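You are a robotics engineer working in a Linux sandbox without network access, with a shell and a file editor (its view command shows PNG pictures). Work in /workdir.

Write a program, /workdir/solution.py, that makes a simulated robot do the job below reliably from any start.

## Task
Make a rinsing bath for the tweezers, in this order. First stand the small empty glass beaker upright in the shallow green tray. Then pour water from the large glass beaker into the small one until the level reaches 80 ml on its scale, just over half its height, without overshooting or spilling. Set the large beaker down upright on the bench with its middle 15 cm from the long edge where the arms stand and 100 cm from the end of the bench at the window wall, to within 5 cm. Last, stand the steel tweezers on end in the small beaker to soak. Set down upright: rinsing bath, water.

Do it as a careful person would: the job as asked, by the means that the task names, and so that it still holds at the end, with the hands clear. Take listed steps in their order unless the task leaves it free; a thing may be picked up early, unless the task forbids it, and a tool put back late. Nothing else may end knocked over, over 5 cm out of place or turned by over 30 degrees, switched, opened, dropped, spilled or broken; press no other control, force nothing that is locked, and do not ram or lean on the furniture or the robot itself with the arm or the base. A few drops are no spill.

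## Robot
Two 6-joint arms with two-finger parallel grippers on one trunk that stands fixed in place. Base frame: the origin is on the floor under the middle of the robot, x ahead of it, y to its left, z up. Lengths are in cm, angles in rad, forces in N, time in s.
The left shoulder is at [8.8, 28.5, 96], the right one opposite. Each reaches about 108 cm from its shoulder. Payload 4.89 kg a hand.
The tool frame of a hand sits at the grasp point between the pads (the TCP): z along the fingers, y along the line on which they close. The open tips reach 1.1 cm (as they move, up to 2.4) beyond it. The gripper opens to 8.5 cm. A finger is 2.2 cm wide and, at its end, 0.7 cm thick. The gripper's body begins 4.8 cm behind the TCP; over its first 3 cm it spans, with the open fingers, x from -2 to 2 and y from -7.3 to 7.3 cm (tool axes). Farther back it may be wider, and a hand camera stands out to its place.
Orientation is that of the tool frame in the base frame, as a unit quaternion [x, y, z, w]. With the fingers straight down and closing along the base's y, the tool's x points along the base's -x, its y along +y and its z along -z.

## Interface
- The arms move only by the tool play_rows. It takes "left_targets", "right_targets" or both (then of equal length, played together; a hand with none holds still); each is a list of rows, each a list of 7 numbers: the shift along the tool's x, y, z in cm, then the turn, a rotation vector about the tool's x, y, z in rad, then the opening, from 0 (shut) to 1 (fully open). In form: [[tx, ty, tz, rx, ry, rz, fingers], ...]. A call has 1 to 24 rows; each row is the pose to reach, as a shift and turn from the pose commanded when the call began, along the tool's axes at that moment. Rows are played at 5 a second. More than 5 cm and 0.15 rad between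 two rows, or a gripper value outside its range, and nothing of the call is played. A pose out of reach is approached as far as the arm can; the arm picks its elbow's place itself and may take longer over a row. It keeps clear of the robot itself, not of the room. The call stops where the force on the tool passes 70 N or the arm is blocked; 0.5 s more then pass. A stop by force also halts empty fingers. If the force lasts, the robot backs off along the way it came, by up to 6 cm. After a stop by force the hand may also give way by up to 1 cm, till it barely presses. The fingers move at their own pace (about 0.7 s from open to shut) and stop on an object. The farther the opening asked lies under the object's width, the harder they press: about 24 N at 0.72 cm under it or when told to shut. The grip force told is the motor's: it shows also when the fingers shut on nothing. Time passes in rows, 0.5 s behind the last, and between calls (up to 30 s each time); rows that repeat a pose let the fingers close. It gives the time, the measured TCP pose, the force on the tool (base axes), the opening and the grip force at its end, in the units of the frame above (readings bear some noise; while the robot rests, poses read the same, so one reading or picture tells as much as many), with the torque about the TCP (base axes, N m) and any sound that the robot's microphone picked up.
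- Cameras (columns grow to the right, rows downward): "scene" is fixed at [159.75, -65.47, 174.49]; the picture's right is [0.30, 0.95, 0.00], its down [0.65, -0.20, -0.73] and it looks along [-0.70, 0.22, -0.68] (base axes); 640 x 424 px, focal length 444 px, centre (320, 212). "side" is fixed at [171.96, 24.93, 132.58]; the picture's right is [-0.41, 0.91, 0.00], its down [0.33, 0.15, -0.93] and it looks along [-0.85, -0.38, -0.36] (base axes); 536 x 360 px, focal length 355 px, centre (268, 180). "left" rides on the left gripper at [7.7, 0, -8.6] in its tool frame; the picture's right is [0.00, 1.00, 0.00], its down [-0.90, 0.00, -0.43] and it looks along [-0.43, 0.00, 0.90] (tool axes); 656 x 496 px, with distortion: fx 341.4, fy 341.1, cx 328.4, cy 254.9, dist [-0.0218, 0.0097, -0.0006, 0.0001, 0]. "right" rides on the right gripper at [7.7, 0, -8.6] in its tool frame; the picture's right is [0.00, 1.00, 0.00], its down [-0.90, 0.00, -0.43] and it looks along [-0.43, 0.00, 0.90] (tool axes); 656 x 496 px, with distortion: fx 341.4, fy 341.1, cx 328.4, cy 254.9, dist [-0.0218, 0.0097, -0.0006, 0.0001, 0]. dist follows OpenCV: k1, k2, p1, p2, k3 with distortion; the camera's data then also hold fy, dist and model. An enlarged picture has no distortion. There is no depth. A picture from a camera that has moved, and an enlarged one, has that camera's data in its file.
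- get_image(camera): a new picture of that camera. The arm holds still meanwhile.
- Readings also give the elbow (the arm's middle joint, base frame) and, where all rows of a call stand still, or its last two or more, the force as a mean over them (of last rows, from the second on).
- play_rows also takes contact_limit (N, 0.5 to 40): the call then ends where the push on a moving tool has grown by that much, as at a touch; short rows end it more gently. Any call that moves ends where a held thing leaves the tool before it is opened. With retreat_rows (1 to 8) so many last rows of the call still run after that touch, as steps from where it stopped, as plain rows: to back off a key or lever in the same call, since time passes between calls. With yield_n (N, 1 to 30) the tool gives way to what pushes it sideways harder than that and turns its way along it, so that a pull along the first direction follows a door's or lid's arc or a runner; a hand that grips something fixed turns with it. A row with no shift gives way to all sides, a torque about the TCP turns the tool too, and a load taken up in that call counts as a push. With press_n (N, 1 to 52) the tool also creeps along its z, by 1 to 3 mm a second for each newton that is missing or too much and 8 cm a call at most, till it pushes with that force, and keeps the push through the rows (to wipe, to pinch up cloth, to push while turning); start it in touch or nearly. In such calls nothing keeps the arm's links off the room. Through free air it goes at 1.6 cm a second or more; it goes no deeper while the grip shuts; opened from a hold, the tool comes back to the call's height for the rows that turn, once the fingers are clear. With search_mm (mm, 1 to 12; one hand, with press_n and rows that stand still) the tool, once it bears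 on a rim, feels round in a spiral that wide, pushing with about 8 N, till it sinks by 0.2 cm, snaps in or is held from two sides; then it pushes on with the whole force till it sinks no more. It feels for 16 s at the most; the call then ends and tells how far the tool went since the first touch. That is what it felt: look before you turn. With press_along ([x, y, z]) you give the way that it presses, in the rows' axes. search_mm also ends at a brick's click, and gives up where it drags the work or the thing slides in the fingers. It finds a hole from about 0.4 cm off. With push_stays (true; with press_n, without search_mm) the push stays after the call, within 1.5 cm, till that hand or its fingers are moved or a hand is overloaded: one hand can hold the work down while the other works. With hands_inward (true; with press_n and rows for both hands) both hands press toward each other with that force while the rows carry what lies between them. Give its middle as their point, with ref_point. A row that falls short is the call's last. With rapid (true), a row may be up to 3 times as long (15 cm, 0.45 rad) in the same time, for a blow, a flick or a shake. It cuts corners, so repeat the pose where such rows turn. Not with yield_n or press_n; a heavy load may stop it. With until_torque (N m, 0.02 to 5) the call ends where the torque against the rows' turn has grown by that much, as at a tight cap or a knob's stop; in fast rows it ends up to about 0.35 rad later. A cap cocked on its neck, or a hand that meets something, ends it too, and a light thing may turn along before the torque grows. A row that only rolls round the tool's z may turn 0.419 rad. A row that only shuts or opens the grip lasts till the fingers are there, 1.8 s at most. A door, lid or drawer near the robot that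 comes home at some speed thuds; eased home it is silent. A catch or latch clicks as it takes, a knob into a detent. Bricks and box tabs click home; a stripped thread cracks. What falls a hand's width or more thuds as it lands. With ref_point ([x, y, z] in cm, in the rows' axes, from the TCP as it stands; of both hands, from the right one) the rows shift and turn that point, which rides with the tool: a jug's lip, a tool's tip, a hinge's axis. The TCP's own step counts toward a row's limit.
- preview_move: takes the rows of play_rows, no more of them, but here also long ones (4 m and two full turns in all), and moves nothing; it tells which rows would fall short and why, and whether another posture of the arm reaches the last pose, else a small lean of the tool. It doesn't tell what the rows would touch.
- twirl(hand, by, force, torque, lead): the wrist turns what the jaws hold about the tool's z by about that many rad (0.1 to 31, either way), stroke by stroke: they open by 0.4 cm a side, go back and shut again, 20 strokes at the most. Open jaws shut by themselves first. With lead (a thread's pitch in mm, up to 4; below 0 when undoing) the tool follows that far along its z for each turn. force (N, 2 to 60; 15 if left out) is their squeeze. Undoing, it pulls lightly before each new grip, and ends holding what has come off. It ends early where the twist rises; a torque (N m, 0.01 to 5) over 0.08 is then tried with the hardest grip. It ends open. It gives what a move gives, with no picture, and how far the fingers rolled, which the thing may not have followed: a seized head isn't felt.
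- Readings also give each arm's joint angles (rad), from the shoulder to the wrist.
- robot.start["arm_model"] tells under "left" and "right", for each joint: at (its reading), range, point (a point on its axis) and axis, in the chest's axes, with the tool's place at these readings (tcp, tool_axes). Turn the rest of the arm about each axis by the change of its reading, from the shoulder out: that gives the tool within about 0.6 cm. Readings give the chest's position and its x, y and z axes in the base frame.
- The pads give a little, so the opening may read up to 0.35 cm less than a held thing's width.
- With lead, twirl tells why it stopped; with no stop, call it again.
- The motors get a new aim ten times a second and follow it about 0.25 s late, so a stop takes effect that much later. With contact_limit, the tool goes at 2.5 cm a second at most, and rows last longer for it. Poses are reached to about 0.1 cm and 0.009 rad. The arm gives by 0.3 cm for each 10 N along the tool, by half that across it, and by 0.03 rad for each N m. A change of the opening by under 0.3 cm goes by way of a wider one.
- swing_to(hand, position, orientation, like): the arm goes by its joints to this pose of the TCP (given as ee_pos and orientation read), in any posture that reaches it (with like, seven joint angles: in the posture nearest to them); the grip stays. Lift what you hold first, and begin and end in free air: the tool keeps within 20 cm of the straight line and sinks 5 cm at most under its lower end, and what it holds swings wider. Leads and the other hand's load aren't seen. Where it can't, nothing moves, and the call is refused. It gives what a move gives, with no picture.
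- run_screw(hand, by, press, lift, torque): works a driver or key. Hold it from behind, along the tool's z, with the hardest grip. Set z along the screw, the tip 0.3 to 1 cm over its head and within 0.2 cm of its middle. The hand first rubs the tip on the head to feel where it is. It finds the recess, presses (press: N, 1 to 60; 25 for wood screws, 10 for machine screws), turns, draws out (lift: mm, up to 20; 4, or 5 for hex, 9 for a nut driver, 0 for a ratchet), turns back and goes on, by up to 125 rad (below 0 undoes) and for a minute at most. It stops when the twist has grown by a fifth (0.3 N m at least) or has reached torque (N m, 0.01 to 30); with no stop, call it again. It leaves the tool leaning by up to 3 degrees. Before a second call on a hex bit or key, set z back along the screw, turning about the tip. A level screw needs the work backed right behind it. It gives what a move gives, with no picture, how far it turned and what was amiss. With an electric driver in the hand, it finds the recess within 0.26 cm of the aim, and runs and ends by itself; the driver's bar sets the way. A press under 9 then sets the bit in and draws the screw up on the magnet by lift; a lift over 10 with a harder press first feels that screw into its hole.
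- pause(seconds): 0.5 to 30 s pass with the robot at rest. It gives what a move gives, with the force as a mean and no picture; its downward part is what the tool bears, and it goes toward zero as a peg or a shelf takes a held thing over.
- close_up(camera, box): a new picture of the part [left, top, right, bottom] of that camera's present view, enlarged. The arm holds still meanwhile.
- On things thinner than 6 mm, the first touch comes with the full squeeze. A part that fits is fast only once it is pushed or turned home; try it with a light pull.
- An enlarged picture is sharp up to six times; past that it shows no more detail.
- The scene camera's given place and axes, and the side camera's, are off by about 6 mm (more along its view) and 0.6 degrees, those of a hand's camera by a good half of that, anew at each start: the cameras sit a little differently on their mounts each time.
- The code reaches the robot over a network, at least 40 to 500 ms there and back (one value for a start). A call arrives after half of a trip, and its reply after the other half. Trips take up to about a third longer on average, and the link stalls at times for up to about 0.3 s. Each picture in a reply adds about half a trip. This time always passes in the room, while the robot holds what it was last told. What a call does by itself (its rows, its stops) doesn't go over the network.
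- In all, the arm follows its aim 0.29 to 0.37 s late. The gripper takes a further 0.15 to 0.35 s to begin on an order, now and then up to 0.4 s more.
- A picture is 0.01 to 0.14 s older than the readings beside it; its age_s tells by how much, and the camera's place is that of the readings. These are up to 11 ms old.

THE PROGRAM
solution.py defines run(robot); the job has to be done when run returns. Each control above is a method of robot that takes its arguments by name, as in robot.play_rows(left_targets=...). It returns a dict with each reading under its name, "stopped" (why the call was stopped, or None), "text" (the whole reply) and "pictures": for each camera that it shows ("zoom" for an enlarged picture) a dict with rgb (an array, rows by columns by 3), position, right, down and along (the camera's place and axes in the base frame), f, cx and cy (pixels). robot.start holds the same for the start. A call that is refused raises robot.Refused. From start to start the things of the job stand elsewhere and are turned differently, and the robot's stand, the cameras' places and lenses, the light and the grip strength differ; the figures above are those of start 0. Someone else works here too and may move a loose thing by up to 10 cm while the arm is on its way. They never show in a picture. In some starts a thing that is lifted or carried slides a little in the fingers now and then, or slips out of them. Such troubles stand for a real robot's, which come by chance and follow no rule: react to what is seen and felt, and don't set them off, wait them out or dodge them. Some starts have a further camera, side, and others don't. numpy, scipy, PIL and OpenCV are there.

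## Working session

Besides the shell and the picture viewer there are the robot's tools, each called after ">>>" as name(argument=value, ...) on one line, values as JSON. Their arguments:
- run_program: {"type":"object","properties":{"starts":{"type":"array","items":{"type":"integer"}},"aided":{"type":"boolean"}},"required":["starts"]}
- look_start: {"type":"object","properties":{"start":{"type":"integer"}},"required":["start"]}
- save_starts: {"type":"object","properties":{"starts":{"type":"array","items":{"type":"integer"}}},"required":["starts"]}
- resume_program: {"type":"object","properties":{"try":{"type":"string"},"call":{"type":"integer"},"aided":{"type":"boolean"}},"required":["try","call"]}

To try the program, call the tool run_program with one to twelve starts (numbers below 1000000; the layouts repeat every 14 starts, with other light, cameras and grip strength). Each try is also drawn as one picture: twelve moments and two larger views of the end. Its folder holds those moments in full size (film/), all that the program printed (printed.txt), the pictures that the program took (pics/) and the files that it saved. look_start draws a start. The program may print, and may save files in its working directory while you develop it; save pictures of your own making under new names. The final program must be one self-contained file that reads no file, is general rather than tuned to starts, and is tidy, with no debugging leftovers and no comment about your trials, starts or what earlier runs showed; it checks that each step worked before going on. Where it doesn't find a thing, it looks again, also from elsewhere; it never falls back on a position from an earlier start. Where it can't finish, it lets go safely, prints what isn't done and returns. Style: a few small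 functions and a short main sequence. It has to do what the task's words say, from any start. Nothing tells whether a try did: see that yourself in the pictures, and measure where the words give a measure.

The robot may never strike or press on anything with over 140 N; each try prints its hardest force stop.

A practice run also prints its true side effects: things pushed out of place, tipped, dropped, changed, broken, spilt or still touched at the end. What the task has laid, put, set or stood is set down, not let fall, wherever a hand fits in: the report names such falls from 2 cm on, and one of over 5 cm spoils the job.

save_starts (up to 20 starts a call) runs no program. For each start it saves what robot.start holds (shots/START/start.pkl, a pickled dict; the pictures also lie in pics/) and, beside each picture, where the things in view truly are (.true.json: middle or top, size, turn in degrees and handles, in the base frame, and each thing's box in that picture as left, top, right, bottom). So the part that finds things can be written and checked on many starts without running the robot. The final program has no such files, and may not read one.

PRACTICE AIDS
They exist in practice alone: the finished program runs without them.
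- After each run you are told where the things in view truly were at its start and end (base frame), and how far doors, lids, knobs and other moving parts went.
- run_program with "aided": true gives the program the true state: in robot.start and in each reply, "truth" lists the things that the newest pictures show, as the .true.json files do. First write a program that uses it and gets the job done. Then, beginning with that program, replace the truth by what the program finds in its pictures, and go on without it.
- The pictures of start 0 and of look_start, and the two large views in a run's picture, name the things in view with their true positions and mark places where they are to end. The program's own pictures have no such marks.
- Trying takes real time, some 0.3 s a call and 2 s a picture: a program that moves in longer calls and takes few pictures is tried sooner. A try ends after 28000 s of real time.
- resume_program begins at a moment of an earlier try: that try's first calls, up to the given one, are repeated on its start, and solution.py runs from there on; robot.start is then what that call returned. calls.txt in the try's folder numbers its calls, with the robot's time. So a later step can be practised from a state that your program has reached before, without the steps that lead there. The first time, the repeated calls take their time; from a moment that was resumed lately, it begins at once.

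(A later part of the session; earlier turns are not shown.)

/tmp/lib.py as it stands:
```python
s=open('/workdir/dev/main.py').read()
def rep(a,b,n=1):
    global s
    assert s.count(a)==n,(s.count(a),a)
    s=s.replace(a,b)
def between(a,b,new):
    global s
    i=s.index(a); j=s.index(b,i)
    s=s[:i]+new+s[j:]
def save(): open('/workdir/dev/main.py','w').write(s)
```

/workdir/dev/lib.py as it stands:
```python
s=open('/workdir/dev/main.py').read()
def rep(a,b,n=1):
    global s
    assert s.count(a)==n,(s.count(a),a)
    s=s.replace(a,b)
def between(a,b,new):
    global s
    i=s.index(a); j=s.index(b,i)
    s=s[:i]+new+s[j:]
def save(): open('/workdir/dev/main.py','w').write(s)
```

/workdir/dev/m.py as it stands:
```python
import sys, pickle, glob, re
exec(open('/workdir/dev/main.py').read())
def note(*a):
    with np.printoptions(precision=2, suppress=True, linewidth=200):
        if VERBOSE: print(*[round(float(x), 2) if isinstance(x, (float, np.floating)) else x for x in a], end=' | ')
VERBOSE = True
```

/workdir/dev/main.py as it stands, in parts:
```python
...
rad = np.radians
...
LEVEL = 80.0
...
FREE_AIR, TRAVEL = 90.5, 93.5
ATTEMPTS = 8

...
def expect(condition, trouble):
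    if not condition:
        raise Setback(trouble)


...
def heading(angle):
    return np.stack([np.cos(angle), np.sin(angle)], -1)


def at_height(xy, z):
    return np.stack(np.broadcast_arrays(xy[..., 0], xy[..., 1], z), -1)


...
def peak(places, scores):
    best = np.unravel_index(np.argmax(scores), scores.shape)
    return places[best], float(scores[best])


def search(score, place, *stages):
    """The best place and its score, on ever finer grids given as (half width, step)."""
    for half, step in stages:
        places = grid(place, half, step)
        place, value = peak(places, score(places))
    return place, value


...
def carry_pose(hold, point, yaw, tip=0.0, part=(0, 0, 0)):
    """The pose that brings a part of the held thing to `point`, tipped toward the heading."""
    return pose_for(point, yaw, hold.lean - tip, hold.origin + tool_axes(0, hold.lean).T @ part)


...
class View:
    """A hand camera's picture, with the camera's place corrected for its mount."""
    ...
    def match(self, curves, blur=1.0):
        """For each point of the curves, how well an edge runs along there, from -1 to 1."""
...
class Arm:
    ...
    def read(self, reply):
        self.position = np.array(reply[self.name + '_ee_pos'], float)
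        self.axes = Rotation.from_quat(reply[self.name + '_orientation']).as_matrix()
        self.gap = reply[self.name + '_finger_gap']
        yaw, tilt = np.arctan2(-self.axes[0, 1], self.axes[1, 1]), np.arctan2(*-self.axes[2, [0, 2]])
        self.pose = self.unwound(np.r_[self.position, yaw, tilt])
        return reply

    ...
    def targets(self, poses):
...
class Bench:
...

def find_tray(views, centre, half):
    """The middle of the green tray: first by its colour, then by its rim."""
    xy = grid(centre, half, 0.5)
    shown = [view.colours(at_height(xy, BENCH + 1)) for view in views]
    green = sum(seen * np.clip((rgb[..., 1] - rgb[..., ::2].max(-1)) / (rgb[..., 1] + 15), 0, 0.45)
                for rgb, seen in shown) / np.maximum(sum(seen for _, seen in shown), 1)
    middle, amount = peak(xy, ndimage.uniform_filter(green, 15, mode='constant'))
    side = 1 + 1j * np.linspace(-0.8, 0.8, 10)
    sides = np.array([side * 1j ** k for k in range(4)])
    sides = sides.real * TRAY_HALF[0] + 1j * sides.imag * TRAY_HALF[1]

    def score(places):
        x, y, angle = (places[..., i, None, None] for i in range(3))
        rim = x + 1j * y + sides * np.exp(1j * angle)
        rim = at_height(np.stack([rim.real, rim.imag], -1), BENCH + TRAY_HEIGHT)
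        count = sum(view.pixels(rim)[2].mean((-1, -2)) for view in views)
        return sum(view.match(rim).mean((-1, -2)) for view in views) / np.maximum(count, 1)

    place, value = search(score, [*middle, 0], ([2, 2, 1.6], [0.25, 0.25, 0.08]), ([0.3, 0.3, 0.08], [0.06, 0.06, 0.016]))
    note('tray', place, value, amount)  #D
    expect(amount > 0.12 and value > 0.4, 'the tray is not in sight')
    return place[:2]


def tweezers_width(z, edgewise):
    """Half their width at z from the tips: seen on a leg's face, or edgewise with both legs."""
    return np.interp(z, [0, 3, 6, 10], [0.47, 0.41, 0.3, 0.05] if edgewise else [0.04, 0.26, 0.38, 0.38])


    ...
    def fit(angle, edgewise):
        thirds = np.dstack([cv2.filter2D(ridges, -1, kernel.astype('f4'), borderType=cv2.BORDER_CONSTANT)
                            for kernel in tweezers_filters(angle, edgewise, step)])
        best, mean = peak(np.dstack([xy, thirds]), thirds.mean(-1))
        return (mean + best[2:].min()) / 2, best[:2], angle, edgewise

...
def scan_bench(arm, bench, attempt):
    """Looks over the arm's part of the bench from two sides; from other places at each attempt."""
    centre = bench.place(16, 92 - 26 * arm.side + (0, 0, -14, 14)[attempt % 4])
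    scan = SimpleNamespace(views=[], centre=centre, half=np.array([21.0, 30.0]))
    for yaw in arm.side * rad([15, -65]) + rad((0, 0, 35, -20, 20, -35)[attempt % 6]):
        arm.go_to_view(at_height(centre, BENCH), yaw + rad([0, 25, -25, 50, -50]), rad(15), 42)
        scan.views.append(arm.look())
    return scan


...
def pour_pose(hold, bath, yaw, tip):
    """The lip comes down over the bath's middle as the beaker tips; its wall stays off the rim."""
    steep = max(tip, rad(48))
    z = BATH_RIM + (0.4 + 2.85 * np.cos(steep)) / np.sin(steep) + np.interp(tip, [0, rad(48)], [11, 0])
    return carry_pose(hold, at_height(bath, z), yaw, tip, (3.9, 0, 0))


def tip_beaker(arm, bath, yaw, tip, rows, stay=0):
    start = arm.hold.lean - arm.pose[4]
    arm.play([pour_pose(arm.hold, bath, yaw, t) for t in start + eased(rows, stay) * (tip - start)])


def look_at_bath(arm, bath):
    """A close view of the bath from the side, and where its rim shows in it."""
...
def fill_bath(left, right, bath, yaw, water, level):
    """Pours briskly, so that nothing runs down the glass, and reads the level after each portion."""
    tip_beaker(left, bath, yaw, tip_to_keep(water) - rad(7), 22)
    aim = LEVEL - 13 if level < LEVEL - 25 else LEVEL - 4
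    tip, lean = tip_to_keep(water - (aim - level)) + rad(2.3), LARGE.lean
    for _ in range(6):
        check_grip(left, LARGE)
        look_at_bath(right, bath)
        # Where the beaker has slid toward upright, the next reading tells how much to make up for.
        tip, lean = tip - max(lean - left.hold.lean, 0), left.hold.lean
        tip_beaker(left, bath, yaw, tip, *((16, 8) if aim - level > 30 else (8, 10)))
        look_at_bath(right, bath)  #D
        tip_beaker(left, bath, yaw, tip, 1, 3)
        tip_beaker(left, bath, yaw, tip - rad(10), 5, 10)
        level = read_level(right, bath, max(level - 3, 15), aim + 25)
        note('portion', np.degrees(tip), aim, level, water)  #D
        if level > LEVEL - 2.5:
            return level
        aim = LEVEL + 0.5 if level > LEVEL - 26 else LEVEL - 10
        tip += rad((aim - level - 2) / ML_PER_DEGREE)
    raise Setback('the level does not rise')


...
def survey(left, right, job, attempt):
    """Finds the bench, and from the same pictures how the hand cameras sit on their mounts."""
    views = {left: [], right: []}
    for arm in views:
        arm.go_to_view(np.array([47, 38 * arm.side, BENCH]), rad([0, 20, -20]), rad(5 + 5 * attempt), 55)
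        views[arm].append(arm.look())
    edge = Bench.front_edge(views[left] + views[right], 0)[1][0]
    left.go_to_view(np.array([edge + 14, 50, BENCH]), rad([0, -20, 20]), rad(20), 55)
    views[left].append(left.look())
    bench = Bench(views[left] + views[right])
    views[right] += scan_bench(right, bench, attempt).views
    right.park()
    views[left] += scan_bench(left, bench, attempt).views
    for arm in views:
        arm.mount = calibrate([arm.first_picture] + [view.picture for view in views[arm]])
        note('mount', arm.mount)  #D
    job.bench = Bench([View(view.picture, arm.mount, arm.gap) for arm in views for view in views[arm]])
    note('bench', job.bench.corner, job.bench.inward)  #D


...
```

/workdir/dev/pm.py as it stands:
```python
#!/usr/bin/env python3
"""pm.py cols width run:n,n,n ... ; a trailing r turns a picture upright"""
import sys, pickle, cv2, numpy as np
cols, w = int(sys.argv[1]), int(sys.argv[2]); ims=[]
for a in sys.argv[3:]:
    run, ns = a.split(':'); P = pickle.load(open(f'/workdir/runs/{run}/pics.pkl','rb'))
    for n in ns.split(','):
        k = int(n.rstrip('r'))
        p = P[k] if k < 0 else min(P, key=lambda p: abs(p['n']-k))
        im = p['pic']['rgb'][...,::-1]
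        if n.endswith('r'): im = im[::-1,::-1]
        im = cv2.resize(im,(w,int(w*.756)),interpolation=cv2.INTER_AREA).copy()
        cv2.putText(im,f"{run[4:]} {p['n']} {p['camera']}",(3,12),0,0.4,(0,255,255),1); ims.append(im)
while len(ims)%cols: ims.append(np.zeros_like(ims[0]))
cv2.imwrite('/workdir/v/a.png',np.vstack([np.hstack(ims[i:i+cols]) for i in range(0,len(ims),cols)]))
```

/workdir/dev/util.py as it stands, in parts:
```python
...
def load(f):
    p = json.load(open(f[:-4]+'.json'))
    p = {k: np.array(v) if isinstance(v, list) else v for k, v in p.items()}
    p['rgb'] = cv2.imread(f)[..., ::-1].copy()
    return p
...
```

View /workdir/v/a.png

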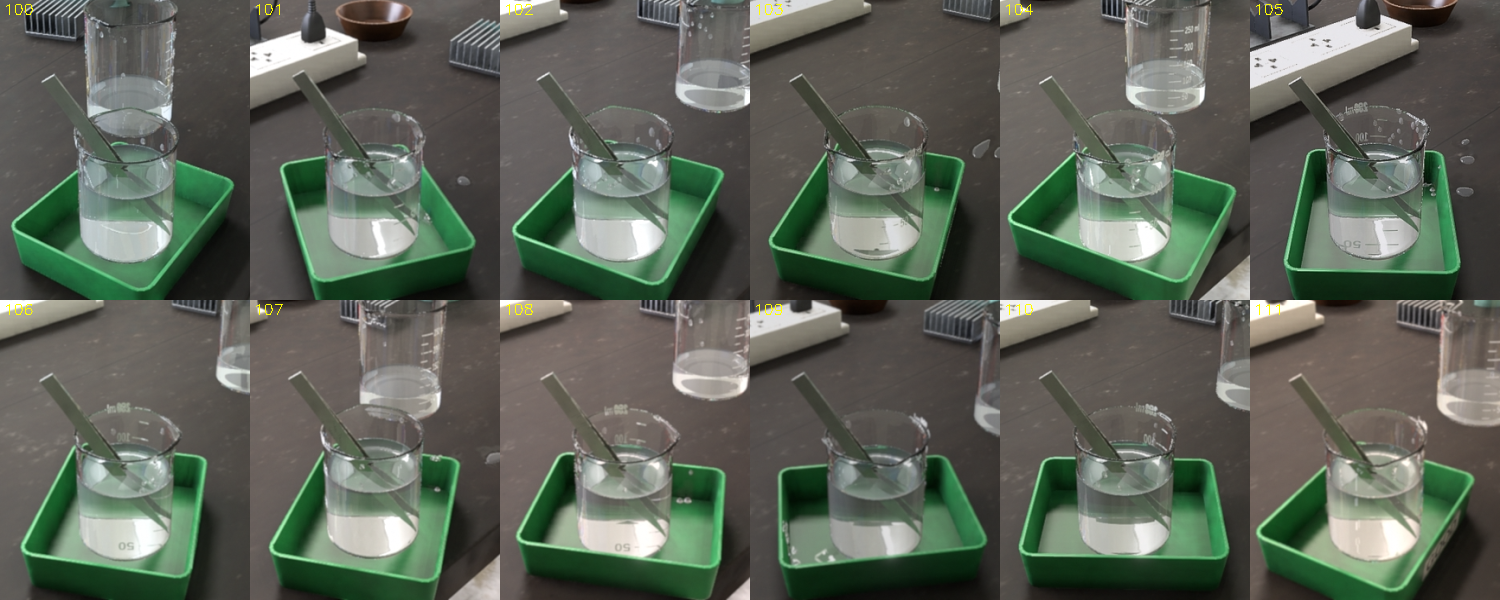

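```bash
cd /workdir; cat > dev/margins.py <<'E'
import sys,glob,re,collections,numpy as np
D=collections.defaultdict(list)
for f in sorted(sum([glob.glob(f'/workdir/runs/{r}_start*/debug.txt') for r in sys.argv[1:]],[])):
    run=f.split('/')[-2].replace('_start','/')
    for l in open(f):
        w=re.sub(r'\[.*?\]','[]',l).split()
        if len(w)<4: continue
        k=w[2]; v=[x for x in w[3:] if re.fullmatch(r'-?\d+\.?\d*',x)]
        add=lambda key,val: D[key].append((float(val),run+':'+w[0]))
        if k=='find': add('find '+w[3],v[0]); add('find next '+w[3],v[1])
        if k=='measure': add('measure '+w[3],v[0])
        if k=='spout': add('spout',v[1]); add('spout margin',float(v[1])-float(v[2]))
        if k=='tray': add('tray',v[0]); add('tray amount',v[1])
        if k=='tweezers': add('tweezers',v[1])
        if k=='hold': add('hold '+w[3]+(' open' if float(v[-1])>8 else ''),max(float(v[1]),float(v[2]))); add('gain '+w[3],float(v[1])-float(v[2]))
        if k=='water': add('water',v[1]); add('water z',v[0])
        if k=='bath': add('bath',v[0])
        if k=='level': add('level',v[1])
        if k=='set': add('set down',v[0])
        if k=='touch': add('touch',v[0])
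        if k=='pinch': add('pinch',v[0])
        if k=='dip': add('dip',v[0])
        if k=='near': add('near',v[0])
        if k=='in': add('in bath',max(map(float,re.findall(r'\d\.\d*',l.split('[')[1]))))
for k,a in D.items():
    a.sort(); print(f'{k:16}{len(a):4} med {a[len(a)//2][0]:.2f} low',*[f'{x:.2f}@{r}' for x,r in a[:3]],'| high',*[f'{x:.2f}@{r}' for x,r in a[-3:]])
E
python3 dev/margins.py 015 012
```

```text
find large        56 med 0.63 low 0.54@015/108:106 0.55@012/27:39 0.55@015/108:39 | high 0.70@015/105:82 0.71@012/40:78 0.73@015/105:38
find next large   56 med 0.21 low 0.18@012/28:77 0.18@012/32:78 0.18@012/37:77 | high 0.36@015/106:64 0.36@015/108:63 0.37@015/108:39
find small        32 med 0.49 low 0.38@015/104:145 0.43@015/101:38 0.43@015/107:38 | high 0.56@012/34:38 0.56@015/104:40 0.58@015/102:38
find next small   32 med 0.25 low 0.21@012/34:62 0.21@015/104:145 0.22@015/104:40 | high 0.30@015/104:99 0.30@015/109:39 0.30@015/111:38
tray              84 med 0.96 low 0.42@015/104:118 0.50@015/104:99 0.72@015/100:38 | high 0.98@015/106:39 0.98@015/106:64 0.98@015/106:99
tray amount       84 med 0.35 low 0.19@012/40:179 0.19@012/40:213 0.20@012/32:178 | high 0.38@015/106:99 0.38@015/111:60 0.39@015/111:38
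measure small    103 med 0.84 low 0.09@015/101:48 0.10@015/108:48 0.12@012/34:47 | high 0.91@012/28:69 0.91@015/106:103 0.91@015/106:134
spout             56 med 0.59 low 0.29@012/29:42 0.33@015/101:67 0.38@012/40:82 | high 0.79@012/37:42 0.82@015/100:42 0.86@015/111:89
spout margin      56 med 0.30 low 0.00@012/20:42 0.01@012/29:42 0.06@015/101:67 | high 0.58@015/100:42 0.58@012/37:42 0.64@015/111:89
hold left open    51 med 0.82 low 0.61@015/104:158 0.67@012/30:89 0.69@015/102:93 | high 0.89@012/28:93 0.89@015/108:118 0.92@015/103:94
gain left        276 med 0.00 low -0.02@012/32:53 -0.02@015/106:169 -0.01@012/20:50 | high 0.15@012/29:106 0.19@015/104:56 0.30@015/106:79
hold left        225 med 0.78 low 0.58@015/104:56 0.61@015/102:109 0.62@015/102:96 | high 0.87@012/39:108 0.88@012/28:96 0.88@015/103:112
set down          49 med 0.08 low -0.23@015/101:171 -0.10@012/33:149 -0.07@015/104:171 | high 0.38@015/100:147 0.40@015/106:206 2.68@015/104:123
measure large     72 med 0.75 low 0.63@015/102:90 0.66@012/29:144 0.66@012/30:145 | high 0.85@015/101:111 0.85@015/104:194 0.91@015/105:86
water             24 med 0.73 low 0.58@015/102:96 0.62@012/32:93 0.64@012/27:96 | high 0.80@012/30:92 0.80@015/108:121 0.92@015/101:122
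water z           24 med 4.90 low 4.70@012/37:92 4.72@012/30:92 4.72@015/101:122 | high 5.14@012/33:94 5.18@015/102:96 5.22@015/103:97
bath             302 med 0.70 low 0.53@012/20:111 0.53@012/20:120 0.53@012/27:115 | high 0.83@012/32:105 0.83@012/40:104 0.83@012/40:117
near             204 med 3.97 low 3.33@012/40:105 3.37@015/103:110 3.40@015/103:113 | high 4.98@015/101:147 4.99@012/32:111 4.99@012/32:120
level            152 med 0.84 low 0.55@015/104:236 0.57@015/104:238 0.57@015/104:242 | high 0.94@015/107:115 0.94@015/107:117 0.94@015/108:157
tweezers         101 med 0.72 low 0.12@012/40:199 0.14@015/100:166 0.37@012/29:212 | high 0.78@012/39:158 0.78@015/109:161 0.80@012/20:157
touch             28 med -0.21 low -0.23@012/32:238 -0.23@012/39:166 -0.22@012/29:162 | high -0.19@012/33:171 -0.19@015/105:177 -0.18@015/103:172
pinch             28 med 0.36 low 0.33@012/33:173 0.33@015/104:281 0.34@012/39:168 | high 0.39@015/105:179 0.39@015/107:166 0.47@012/32:240
hold right        22 med 0.50 low 0.27@012/28:184 0.35@012/30:176 0.38@012/20:178 | high 0.55@015/109:183 0.55@015/111:207 0.57@012/32:251
gain right        22 med 0.00 low -0.01@015/103:186 -0.01@015/111:207 0.00@012/20:178 | high 0.01@015/104:292 0.01@015/106:242 0.02@012/32:251
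dip               22 med 0.04 low -0.25@012/28:187 -0.10@015/101:208 -0.08@012/30:179 | high 0.15@015/103:189 0.28@012/34:205 0.49@012/40:251
in bath           22 med 0.66 low 0.52@012/40:255 0.57@015/100:221 0.57@015/104:299 | high 0.73@012/41:228 0.75@012/33:192 0.79@015/103:193
```

```bash
cd /workdir; for i in 103 105 109; do grep "bath \[\|portion" runs/015_start$i/debug.txt | awk '{printf "%s%s ", $1, ($3=="portion"?"P":"")}'; echo; done; python3 - <<'E'
import pickle,cv2,numpy as np,re
ims=[]
for i in (103,105,109):
    P=pickle.load(open(f'/workdir/runs/015_start{i}/pics.pkl','rb')); L=open(f'/workdir/runs/015_start{i}/debug.txt').read().split('\n')
    ev=[(int(l.split()[0]),l.split()[2]) for l in L if len(l.split())>2 and l.split()[2] in('bath','level','portion','hold')]
    ns=[a[0] for k,a in enumerate(ev[2:-1],2) if a[1]=='bath' and ev[k-1][1]=='bath' and ev[k-2][1]=='hold']
    ps=[a[0] for a in ev if a[1]=='portion']
    for n in (ns[0],ps[0],ns[1],ps[-1]):
        im=[p for p in P if p['n']==n][0]['pic']['rgb'][::-1,::-1,::-1]; im=cv2.resize(im,(400,302),interpolation=cv2.INTER_AREA).copy(); cv2.putText(im,f'{i} {n}',(3,14),0,0.5,(0,255,255),1); ims.append(im)
cv2.imwrite('/workdir/v/a.png',np.vstack([np.hstack(ims[k:k+4]) for k in (0,4,8)]))
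E
```

```text
109 113 115 118 120 120P 122 124 127 129 129P 133 135 184 193 
109 113 115 118 120 120P 122 124 127 129 129P 131 133 136 138 138P 142 144 188 197 
111 115 117 120 122 122P 124 126 129 131 131P 135 137 181 190 
```

View /workdir/v/a.png

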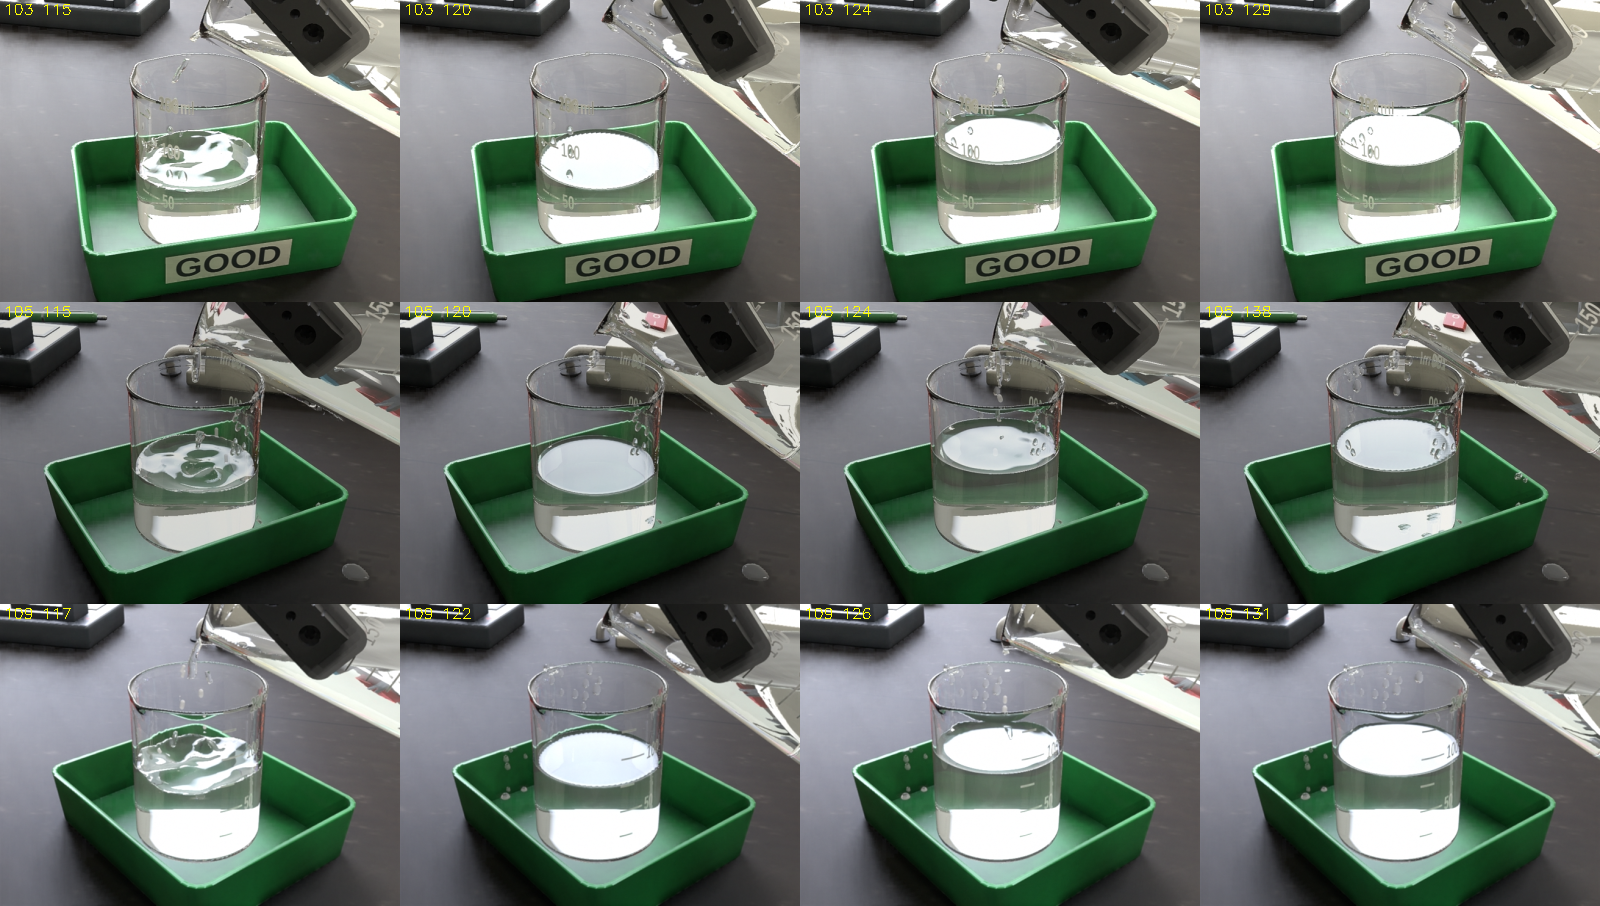

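```bash
cd /workdir; cat > dev/pourpics.py <<'E'
import pickle,cv2,numpy as np,re,glob,sys
ims=[]
for d in sum([sorted(glob.glob(f'/workdir/runs/{r}_start*')) for r in sys.argv[1:]],[]):
    P=pickle.load(open(d+'/pics.pkl','rb')); L=[l.split() for l in open(d+'/debug.txt')]
    ps=[l for l in L if len(l)>2 and l[2]=='portion']
    if not ps: continue
    im=[p for p in P if p['n']==int(ps[-1][0])][0]['pic']['rgb'][::-1,::-1,::-1]; h,w=im.shape[:2]
    im=cv2.resize(im[int(h*.05):int(h*.9),int(w*.12):int(w*.88)],(266,225),interpolation=cv2.INTER_AREA).copy(); cv2.putText(im,d.split('start')[1]+' '+ps[0][5],(3,14),0,0.5,(0,255,255),1); ims.append(im)
while len(ims)%6: ims.append(ims[0]*0)
cv2.imwrite('/workdir/v/a.png',np.vstack([np.hstack(ims[k:k+6]) for k in range(0,len(ims),6)]))
E
python3 dev/pourpics.py 012 015
```

```text
(no output)
```

View /workdir/v/a.png

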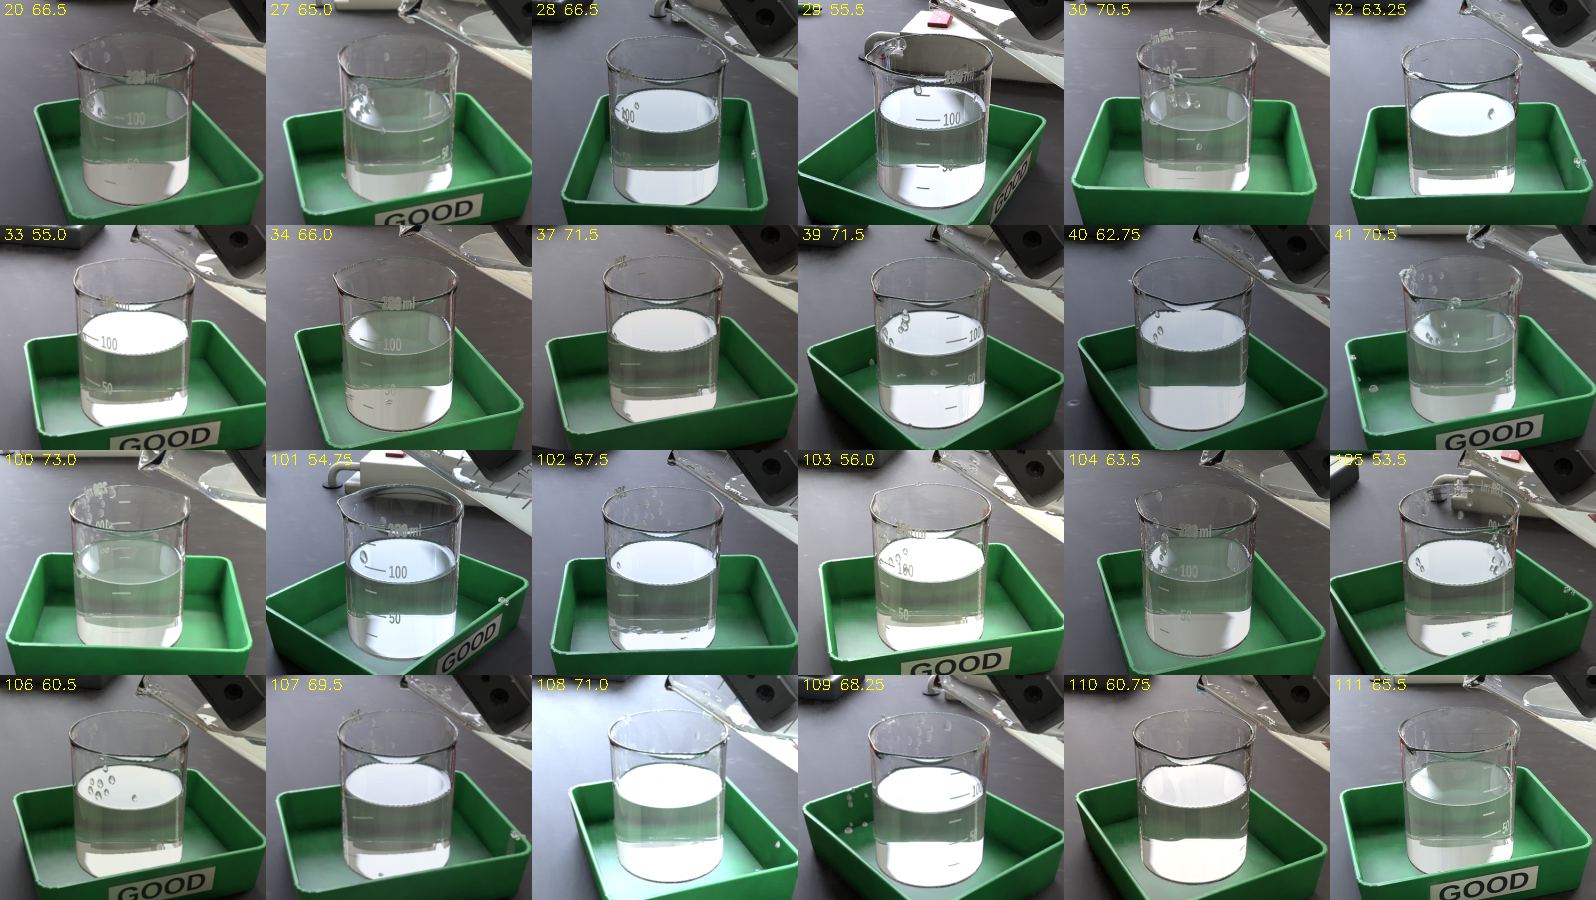

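```bash
cd /workdir; python3 - <<'E'
exec(open('/workdir/dev/lib.py').read())
rep('''    middle, amount = peak(xy, ndimage.uniform_filter(green, 15, mode='constant'))
''','''    green = ndimage.uniform_filter(green, 15, mode='constant')
    spots = xy[(green > 0.1) & (green == ndimage.maximum_filter(green, 21))]
    expect(len(spots), 'nothing green is in sight')
''')
between("    place, value = search(score, [*middle, 0]","    return place[:2]",'''    stages = ([2, 2, 1.6], [0.25, 0.25, 0.08]), ([0.3, 0.3, 0.08], [0.06, 0.06, 0.016])
    place, value = max((search(score, [*spot, 0], *stages) for spot in spots), key=lambda fit: fit[1])
    note('tray', place, value, len(spots))  #D
    expect(value > 0.58, 'the tray is not in sight')
''')
rep('"""The middle of the green tray: first by its colour, then by its rim."""','"""The middle of the tray: of all green things, the one that best shows its rim."""')
rep('''    centre = bench.place(16, 92 - 26 * arm.side + (0, 0, -14, 14)[attempt % 4])
''','''    shift, turn = [(0, 0), (0, 0), (0, 35), (-14, -20), (0, 20), (14, -35)][attempt % 6]
    centre = bench.place(16, 92 - 26 * arm.side + shift)
''')
rep("arm.side * rad([15, -65]) + rad((0, 0, 35, -20, 20, -35)[attempt % 6]):","arm.side * rad([15, -65]) + rad(turn):")
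rep("from other places at each attempt.","at later attempts from other places.")
rep("ATTEMPTS = 8","ATTEMPTS = 9")
rep("rad(5 + 5 * attempt), 55)","rad(5 + 3 * attempt), 55)")
rep('''(0.4 + 2.85 * np.cos(steep))''','''(0.4 + 2.5 * np.cos(steep))''')
rep("carry_pose(hold, at_height(bath, z), yaw, tip, (3.9, 0, 0))","carry_pose(hold, at_height(bath - 0.35 * heading(yaw), z), yaw, tip, (3.9, 0, 0))")
rep("The lip comes down over the bath's middle as","The lip comes down just short of the bath's middle as")
rep('''*((16, 8) if aim - level > 30 else (8, 10)))
        look_at_bath(right, bath)  #D
        tip_beaker(left, bath, yaw, tip, 1, 3)
''','''*((18, 10) if aim - level > 30 else (8, 16)))
''')
rep("aim = LEVEL + 0.5 if","aim = LEVEL + 1 if")
save()
E
cat > /tmp/t.py <<'E'
exec(open('/workdir/dev/m.py').read())
for run,ns in (('015_start104',(99,145,40)),('015_start100',(38,)),('015_start107',(38,))):
    P=pickle.load(open(f'/workdir/runs/{run}/pics.pkl','rb')); 
    b=[float(x) for x in re.findall(r'-?\d+\.?\d*',[l for l in open(f'/workdir/runs/{run}/debug.txt') if ' bench [' in l][0].split('bench')[1])]
    for n in ns:
        es=[e for e in P if e['n']<=n and e['camera']=='left'][-2:]; V=[View(e['pic'],e['arms']['left']['mount'],8.5) for e in es]
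        for sh in (0,-14,14):
            try: find_tray(V,np.array([b[0]+16,b[1]-66-sh]),np.array([21.,30.]))
            except Setback as e: print(e,end=' ')
        print()
E
python3 /tmp/t.py; python3 dev/pm.py 2 600 015_start100:34,38
```

```text
tray [ 37.75 -14.32   0.32] 0.96 5 | tray [ 37.37 -12.8    0.29] 0.7 8 | tray [ 37.75 -14.32   0.32] 0.96 1 | 
tray [ 37.63 -14.5    0.32] 0.96 1 | tray [ 37.63 -14.3    0.34] 0.95 8 | tray [ 37.63 -14.5    0.32] 0.96 1 | 
tray [ 37.75 -14.38   0.32] 0.97 6 | tray [ 37.69 -14.3    0.32] 0.96 9 | tray [ 37.75 -14.38   0.32] 0.97 1 | 
tray [ 41.   -12.7   -1.52] 0.72 3 | tray [47.44 36.26 -0.14] 0.59 1 | tray [ 41.   -12.7   -1.52] 0.72 1 | 
tray [32.88 -6.87 -1.02] 0.96 6 | tray [42.38 41.44 -0.19] 0.64 1 | tray [32.88 -6.87 -1.02] 0.96 1 | 
```

View /workdir/v/a.png

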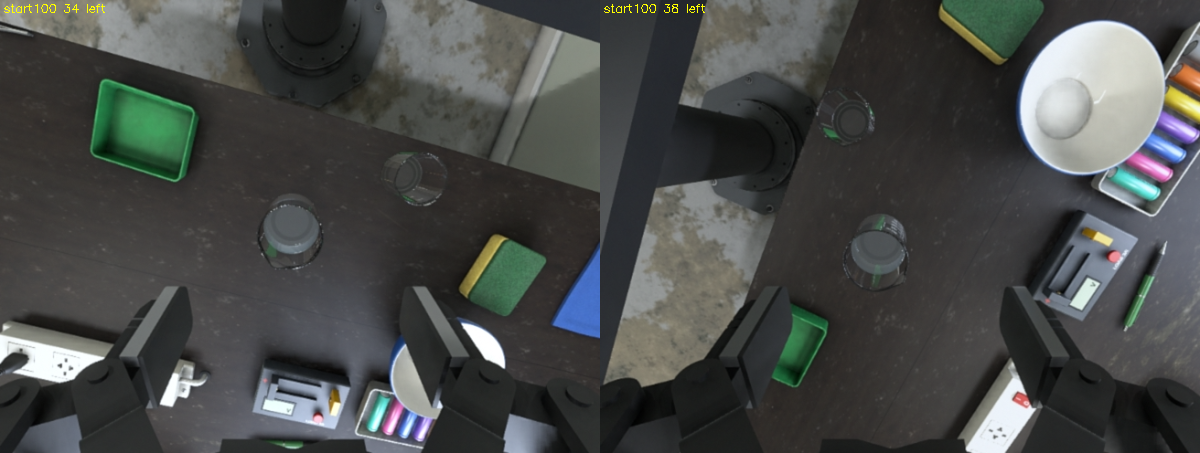

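```bash
cd /workdir; cat > /tmp/t.py <<'E'
exec(open('/workdir/dev/m.py').read())
import inspect
src=open('/workdir/dev/main.py').read(); f=src[src.index('def find_tray'):src.index('def tweezers_width')]
f=f.replace("    return place[:2]","    return spots,score").replace("value > 0.58","True"); exec(f)
run,n='015_start100',38
P=pickle.load(open(f'/workdir/runs/{run}/pics.pkl','rb'))
es=[e for e in P if e['n']<=n and e['camera']=='left'][-2:]; V=[View(e['pic'],e['arms']['left']['mount'],8.5) for e in es]
for vs in (V,V[:1]):
    spots,score=find_tray(vs,np.array([49,9.]),np.array([21.,30.])); print(spots)
    print(search(score,[40.9,-12.2,1.52],([0.4,0.4,0.06],[0.05,0.05,0.01])))
E
python3 /tmp/t.py
```

```text
tray [ 41.   -12.7   -1.52] 0.72 3 | [[ 41.5 -15. ]
 [ 48.   35.5]
 [ 48.   36. ]]
(array([ 40.85, -12.2 ,   1.52]), 0.9719233512878418)
tray [ 40.99 -12.7   -1.6 ] 0.75 7 | [[ 41.5 -15. ]
 [ 47.5  35.5]
 [ 47.5  36. ]
 [ 47.5  36.5]
 [ 47.5  37. ]
 [ 47.5  37.5]
 [ 47.5  38. ]]
(array([ 40.85, -12.2 ,   1.52]), 0.9745497703552246)
```

```bash
cd /workdir; python3 - <<'E'
exec(open('/workdir/dev/lib.py').read())
rep("green = ndimage.uniform_filter(green, 15, mode='constant')","green = ndimage.gaussian_filter(green, 6, mode='constant')")
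rep("(green > 0.1) &","(green > 0.08) &")
rep("([2, 2, 1.6], [0.25, 0.25, 0.08])","([3, 3, 1.6], [0.25, 0.25, 0.08])")
rep("note('tray', place, value, len(spots))","note('tray', place, value, np.linalg.norm(spots - place[:2], axis=1).min())")
rep("value > 0.58, 'the tray","value > 0.72, 'the tray")
save()
E
cat > /tmp/t.py <<'E'
exec(open('/workdir/dev/m.py').read())
import time
last=[]
def note(*a): last[:]=a
for d in sorted(glob.glob('/workdir/runs/%s_start*'%sys.argv[1])):
    P=pickle.load(open(d+'/pics.pkl','rb')); L=open(d+'/debug.txt').read().split('\n')
    b=[float(x) for x in re.findall(r'-?\d+\.?\d*',[l for l in L if ' bench [' in l and ' T ' not in l][0].split('bench')[1])]
    print(d[-8:],end=' ')
    for k,l in enumerate(L):
        m=re.match(r' *(\d+) +[\d.]+ tray \[(.*?)\] (\S+)',l)
        if not m: continue
        n=int(m[1]); old=np.array([float(x) for x in m[2].split()]); scan='find small' in L[k-1]
        es=[e for e in P if e['n']<=n and e['camera']=='left'][-1-scan:]; V=[View(e['pic'],e['arms']['left']['mount'],e['arms']['left']['gap']) for e in es]
        t=time.time()
        try: find_tray(V,*((np.array([b[0]+16,b[1]-66]),np.array([21.,30.])) if scan else (old[:2],16)))
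        except Setback as e: print('X',end='')
        print('%s%.2f(off %.1f,d %.1f)'%('s' if scan else '',last[2],last[3],np.linalg.norm(last[1][:2]-old[:2])),end=' ')
    print(round(time.time()-t,1))
E
(python3 /tmp/t.py 015 > /tmp/a.txt &  python3 /tmp/t.py 012 > /tmp/b.txt; wait); cat /tmp/a.txt /tmp/b.txt | cut -c1-170
```

```text
start100 s0.97(off 0.8,d 0.5) 0.97(off 0.0,d 0.0) 0.92(off 0.5,d 0.5) 0.94(off 1.1,d 0.3) 0.1
start101 s0.97(off 1.8,d 0.0) s0.97(off 1.9,d 0.0) 0.94(off 0.5,d 0.0) 0.98(off 0.5,d 0.0) 0.2
start102 s0.92(off 1.1,d 0.0) 0.95(off 0.5,d 0.0) 0.96(off 0.6,d 0.1) 0.1
start103 s0.98(off 0.6,d 0.0) 0.96(off 0.0,d 0.0) 0.98(off 1.1,d 0.0) 0.1
start104 s0.97(off 1.1,d 0.0) s0.97(off 0.6,d 0.0) s0.96(off 1.2,d 48.0) X0.42(off 1.0,d 0.0) s0.96(off 0.5,d 0.0) 0.97(off 0.5,d 0.0) 0.96(off 0.5,d 0.0) 0.1
start105 s0.98(off 2.0,d 0.0) 0.94(off 0.5,d 0.0) 0.98(off 0.0,d 0.0) 0.1
start106 s0.98(off 0.9,d 0.0) s0.98(off 0.9,d 0.0) s0.98(off 1.2,d 0.0) 0.96(off 0.0,d 0.0) 0.98(off 0.7,d 0.0) 0.1
start107 s0.96(off 1.1,d 0.0) 0.93(off 0.7,d 0.0) 0.96(off 0.5,d 0.0) 0.1
start108 s0.95(off 0.9,d 0.0) s0.95(off 0.8,d 0.0) 0.90(off 0.0,d 0.0) 0.93(off 1.4,d 0.0) 0.1
start109 s0.97(off 0.9,d 0.0) 0.96(off 0.0,d 0.0) 0.94(off 0.0,d 0.0) 0.1
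start110 s0.97(off 0.6,d 0.0) 0.95(off 0.5,d 0.0) 0.94(off 0.5,d 0.0) 0.1
start111 s0.97(off 1.2,d 0.0) 0.93(off 0.5,d 0.0) 0.97(off 0.0,d 0.0) 0.1
_start20 s0.97(off 1.0,d 0.0) 0.92(off 0.5,d 0.0) 0.2
_start27 s0.98(off 1.0,d 0.1) 0.87(off 0.5,d 0.0) 0.1
_start28 s0.97(off 1.0,d 0.0) 0.97(off 0.0,d 0.0) 0.2
_start29 s0.96(off 1.8,d 0.1) 0.96(off 1.1,d 0.0) 0.98(off 1.6,d 0.0) 0.98(off 1.6,d 0.0) 0.98(off 1.6,d 0.0) 0.98(off 1.6,d 0.0) 0.98(off 1.6,d 0.0) 0.1
_start30 s0.97(off 0.8,d 0.0) 0.93(off 0.5,d 0.0) 0.1
_start32 s0.93(off 0.9,d 0.1) 0.96(off 0.5,d 0.0) 0.97(off 1.6,d 0.0) 0.97(off 1.4,d 0.0) 0.1
_start33 s0.98(off 1.0,d 0.1) 0.92(off 0.0,d 0.0) 0.1
_start34 s0.97(off 1.1,d 0.0) s0.96(off 1.0,d 0.0) 0.95(off 0.5,d 0.0) 0.1
_start37 s0.97(off 1.2,d 0.0) 0.96(off 0.7,d 0.0) 0.1
_start39 s0.98(off 0.9,d 0.0) 0.96(off 0.5,d 0.0) 0.92(off 0.8,d 0.5) 0.94(off 0.5,d 0.0) 0.94(off 0.7,d 0.0) 0.93(off 0.5,d 0.0) 0.96(off 0.5,d 0.0) 0.1
_start40 s0.97(off 0.6,d 0.0) 0.93(off 0.0,d 0.0) 0.94(off 2.0,d 0.4) 0.93(off 1.8,d 0.0) 0.1
_start41 s0.98(off 0.9,d 0.0) 0.95(off 0.0,d 0.0) 0.1
```

```bash
cd /workdir; grep -v '#D$' dev/main.py | awk 'length>110 {print NR": "length": "$0}'; cat > dev/lint.py <<'E'
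import ast,sys
src=''.join(l for l in open('/workdir/dev/main.py') if not l.rstrip().endswith('#D')); t=ast.parse(src)
loads={n.id for n in ast.walk(t) if isinstance(n,ast.Name) and isinstance(n.ctx,ast.Load)}|{n.attr for n in ast.walk(t) if isinstance(n,ast.Attribute) and isinstance(n.ctx,ast.Load)}
for n in ast.walk(t):
    if isinstance(n,(ast.FunctionDef,ast.ClassDef)) and n.name not in loads and n.name not in('run','__init__'): print('unused def',n.name)
    if isinstance(n,ast.Attribute) and isinstance(n.ctx,ast.Store) and n.attr not in loads: print('unused attr',n.attr)
    if isinstance(n,ast.FunctionDef):
        L={m.id for m in ast.walk(n) if isinstance(m,ast.Name) and isinstance(m.ctx,ast.Load)}
        S={m.id for m in ast.walk(n) if isinstance(m,ast.Name) and isinstance(m.ctx,ast.Store)}|{a.arg for a in n.args.args}
        if S-L-{'_','self'}: print(n.name,S-L-{'_','self'})
        if n.end_lineno-n.lineno>24: print('long',n.name,n.end_lineno-n.lineno)
for n in t.body:
    if isinstance(n,ast.Assign):
        for m in ast.walk(n.targets[0]):
            if isinstance(m,ast.Name) and m.id not in loads: print('unused const',m.id)
print(len(src.split('\n')),'lines')
E
python3 dev/lint.py
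```

```text
162: 113:             seen &= (y < 0.6) & ((y < np.clip(0.8 * side - 0.25, 0.1, 0.38)) | (side < 0.037 * self.gap - 0.025))
257: 116:         hand, outward = hand_balls(pose, self.gap), np.r_[heading(self.bearing(pose) + self.side * np.pi / 2), 0, 0]
308: 112:             expect(np.linalg.norm(miss * (1, 1, 1, 0, 20)) < 1.5, f'the {self.name} hand fell short of its aim')
354: 113:             expect(not self.hold or np.linalg.norm(self.position - place[:3]) < 4, 'the load cannot be put back')
375: 116:         room = [1.5 if clutter is None else min(1.5, *(clearance(hand_balls(pose, gap), clutter) for pose in poses))
419: 112:         return self.corner + np.multiply.outer(from_edge, self.inward) + np.multiply.outer(from_end, self.along)
500: 124:     return [sum(weight * part / part.sum() for weight, part in ((1, steel * third), (-0.8, around * third), (-0.2, beyond)))
511: 114:         ground, top = ndimage.grey_opening(light, int(1.3 / step)), ndimage.maximum_filter(light, int(0.8 / step))
522: 115:     value, middle, angle, edgewise = max((fit(angle, way) for angle in angles for way in ways), key=lambda f: f[0])
532: 111:     filled = (~seen | (light > 1.6)).all(0) & seen.any(0) & ((xy - bench.corner) @ bench.inward > 2)[..., None]
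545: 115:     sides = [at_height(1.02 * kind.radius * heading(rad(a)), -kind.height * (0.65 + 0.3 * t)) for a in (-110, 110)]
552: 114:     return np.array([np.c_[side * (tweezers_width(z, edgewise) + 0.06 * edgewise), 0 * z, z] for side in (-1, 1)])
573: 111:     shift, value = search(lambda shifts: score(shifts) - abs(shifts) @ (0, 0, 0.02, 0.4), [0, 0, -play / 3, 0],
628: 118:     return np.vstack([cylinder(bath, SMALL.radius, BENCH, BATH_RIM), cylinder(bath, 6.5, BENCH, BENCH + TRAY_HEIGHT)])
637: 114:     yaws = spout + rad([0, 6, -6, 12, -12] if kind is LARGE else [0, 180, 25, -25, 155, -155, 50, -50, 130, -130])
643: 111:     grasp[:2] = (xy + measure_beaker(arm.look(cylinder(xy, kind.radius + 1, BENCH, rim)), kind, xy, BENCH)) / 2
648: 123:     expect(value > 0.55 and np.linalg.norm(seen.origin - hold.origin) < 0.8, f'the {kind.name} is not between the fingers')
684: 122:     expect(touched and arm.pose[2] < carry_pose(arm.hold, rim, yaw)[2] + 0.75, f'the {kind.name} does not stand squarely')
703: 116:     xy, value = search(lambda p: view.match(circle(p, SMALL.radius, BATH_RIM, 60), 3.0).mean(-1), bath, (0.9, 0.05))
747: 118:     middle, angle, edgewise = find_tweezers(scan.views, scan.centre, scan.half + 4, 0.15, rad(np.arange(0, 360, 4.0)))
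752: 118:         return at_height(middle + (PINCH - TWEEZERS / 2) * heading(angle), BENCH + 0.4), yaw, np.pi / 2, (0, 0, PINCH)
760: 112:         middle, angle, _ = find_tweezers([view], middle, 9, 0.05, angle + rad(np.r_[-6:7, 174:187]), [edgewise])
777: 111:         [0, 0, -1.5, -1.5], [BATH_RIM + 2.5, BATH_RIM, BATH_BOTTOM, BATH_BOTTOM - 1.5], rad([14, 14, 24, 24])))
784: 112:     outlines = np.array([moved(tweezers_outline(7.5, TWEEZERS, edgewise), leans) for edgewise in (True, False)])
786: 114:     values = [view.match(foot + outlines @ Rotation.from_euler('z', turn).as_matrix().T, 2.0).mean((-1, -2)).max()
815: 116:     clutter = np.vstack([find_clutter(scan, job.bench), cylinder(large, LARGE.radius, BENCH, BENCH + LARGE.height)])
834: 120:     right.go_to_view(at_height(bath, BATH_RIM - 2.5), np.roll(rad([15, 0, -15, 30, -30]), -(attempt // 2)), rad(63), 26)
836: 113:     yaw = yaws[left.choose([[pour_pose(left.hold, bath, yaw, rad(tip)) for tip in (0, 48, 80)] for yaw in yaws])]
854: 113:         take_beaker(left, LARGE, find_beaker(scan_bench(left, job.bench, attempt), LARGE, job.bath), job.clutter)
886: 123:     touched = right.play([dip_pose(hold, bath, yaw, part) for part in np.r_[0:0.8:0.05, 0.8:1.2:0.017]], contact_limit=2.0)
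long calibrate 26
long take_tweezers 29
stand_small_beaker {'right'}
long pour_water 25
soak_tweezers {'touched'}
long soak_tweezers 29
936 lines
```

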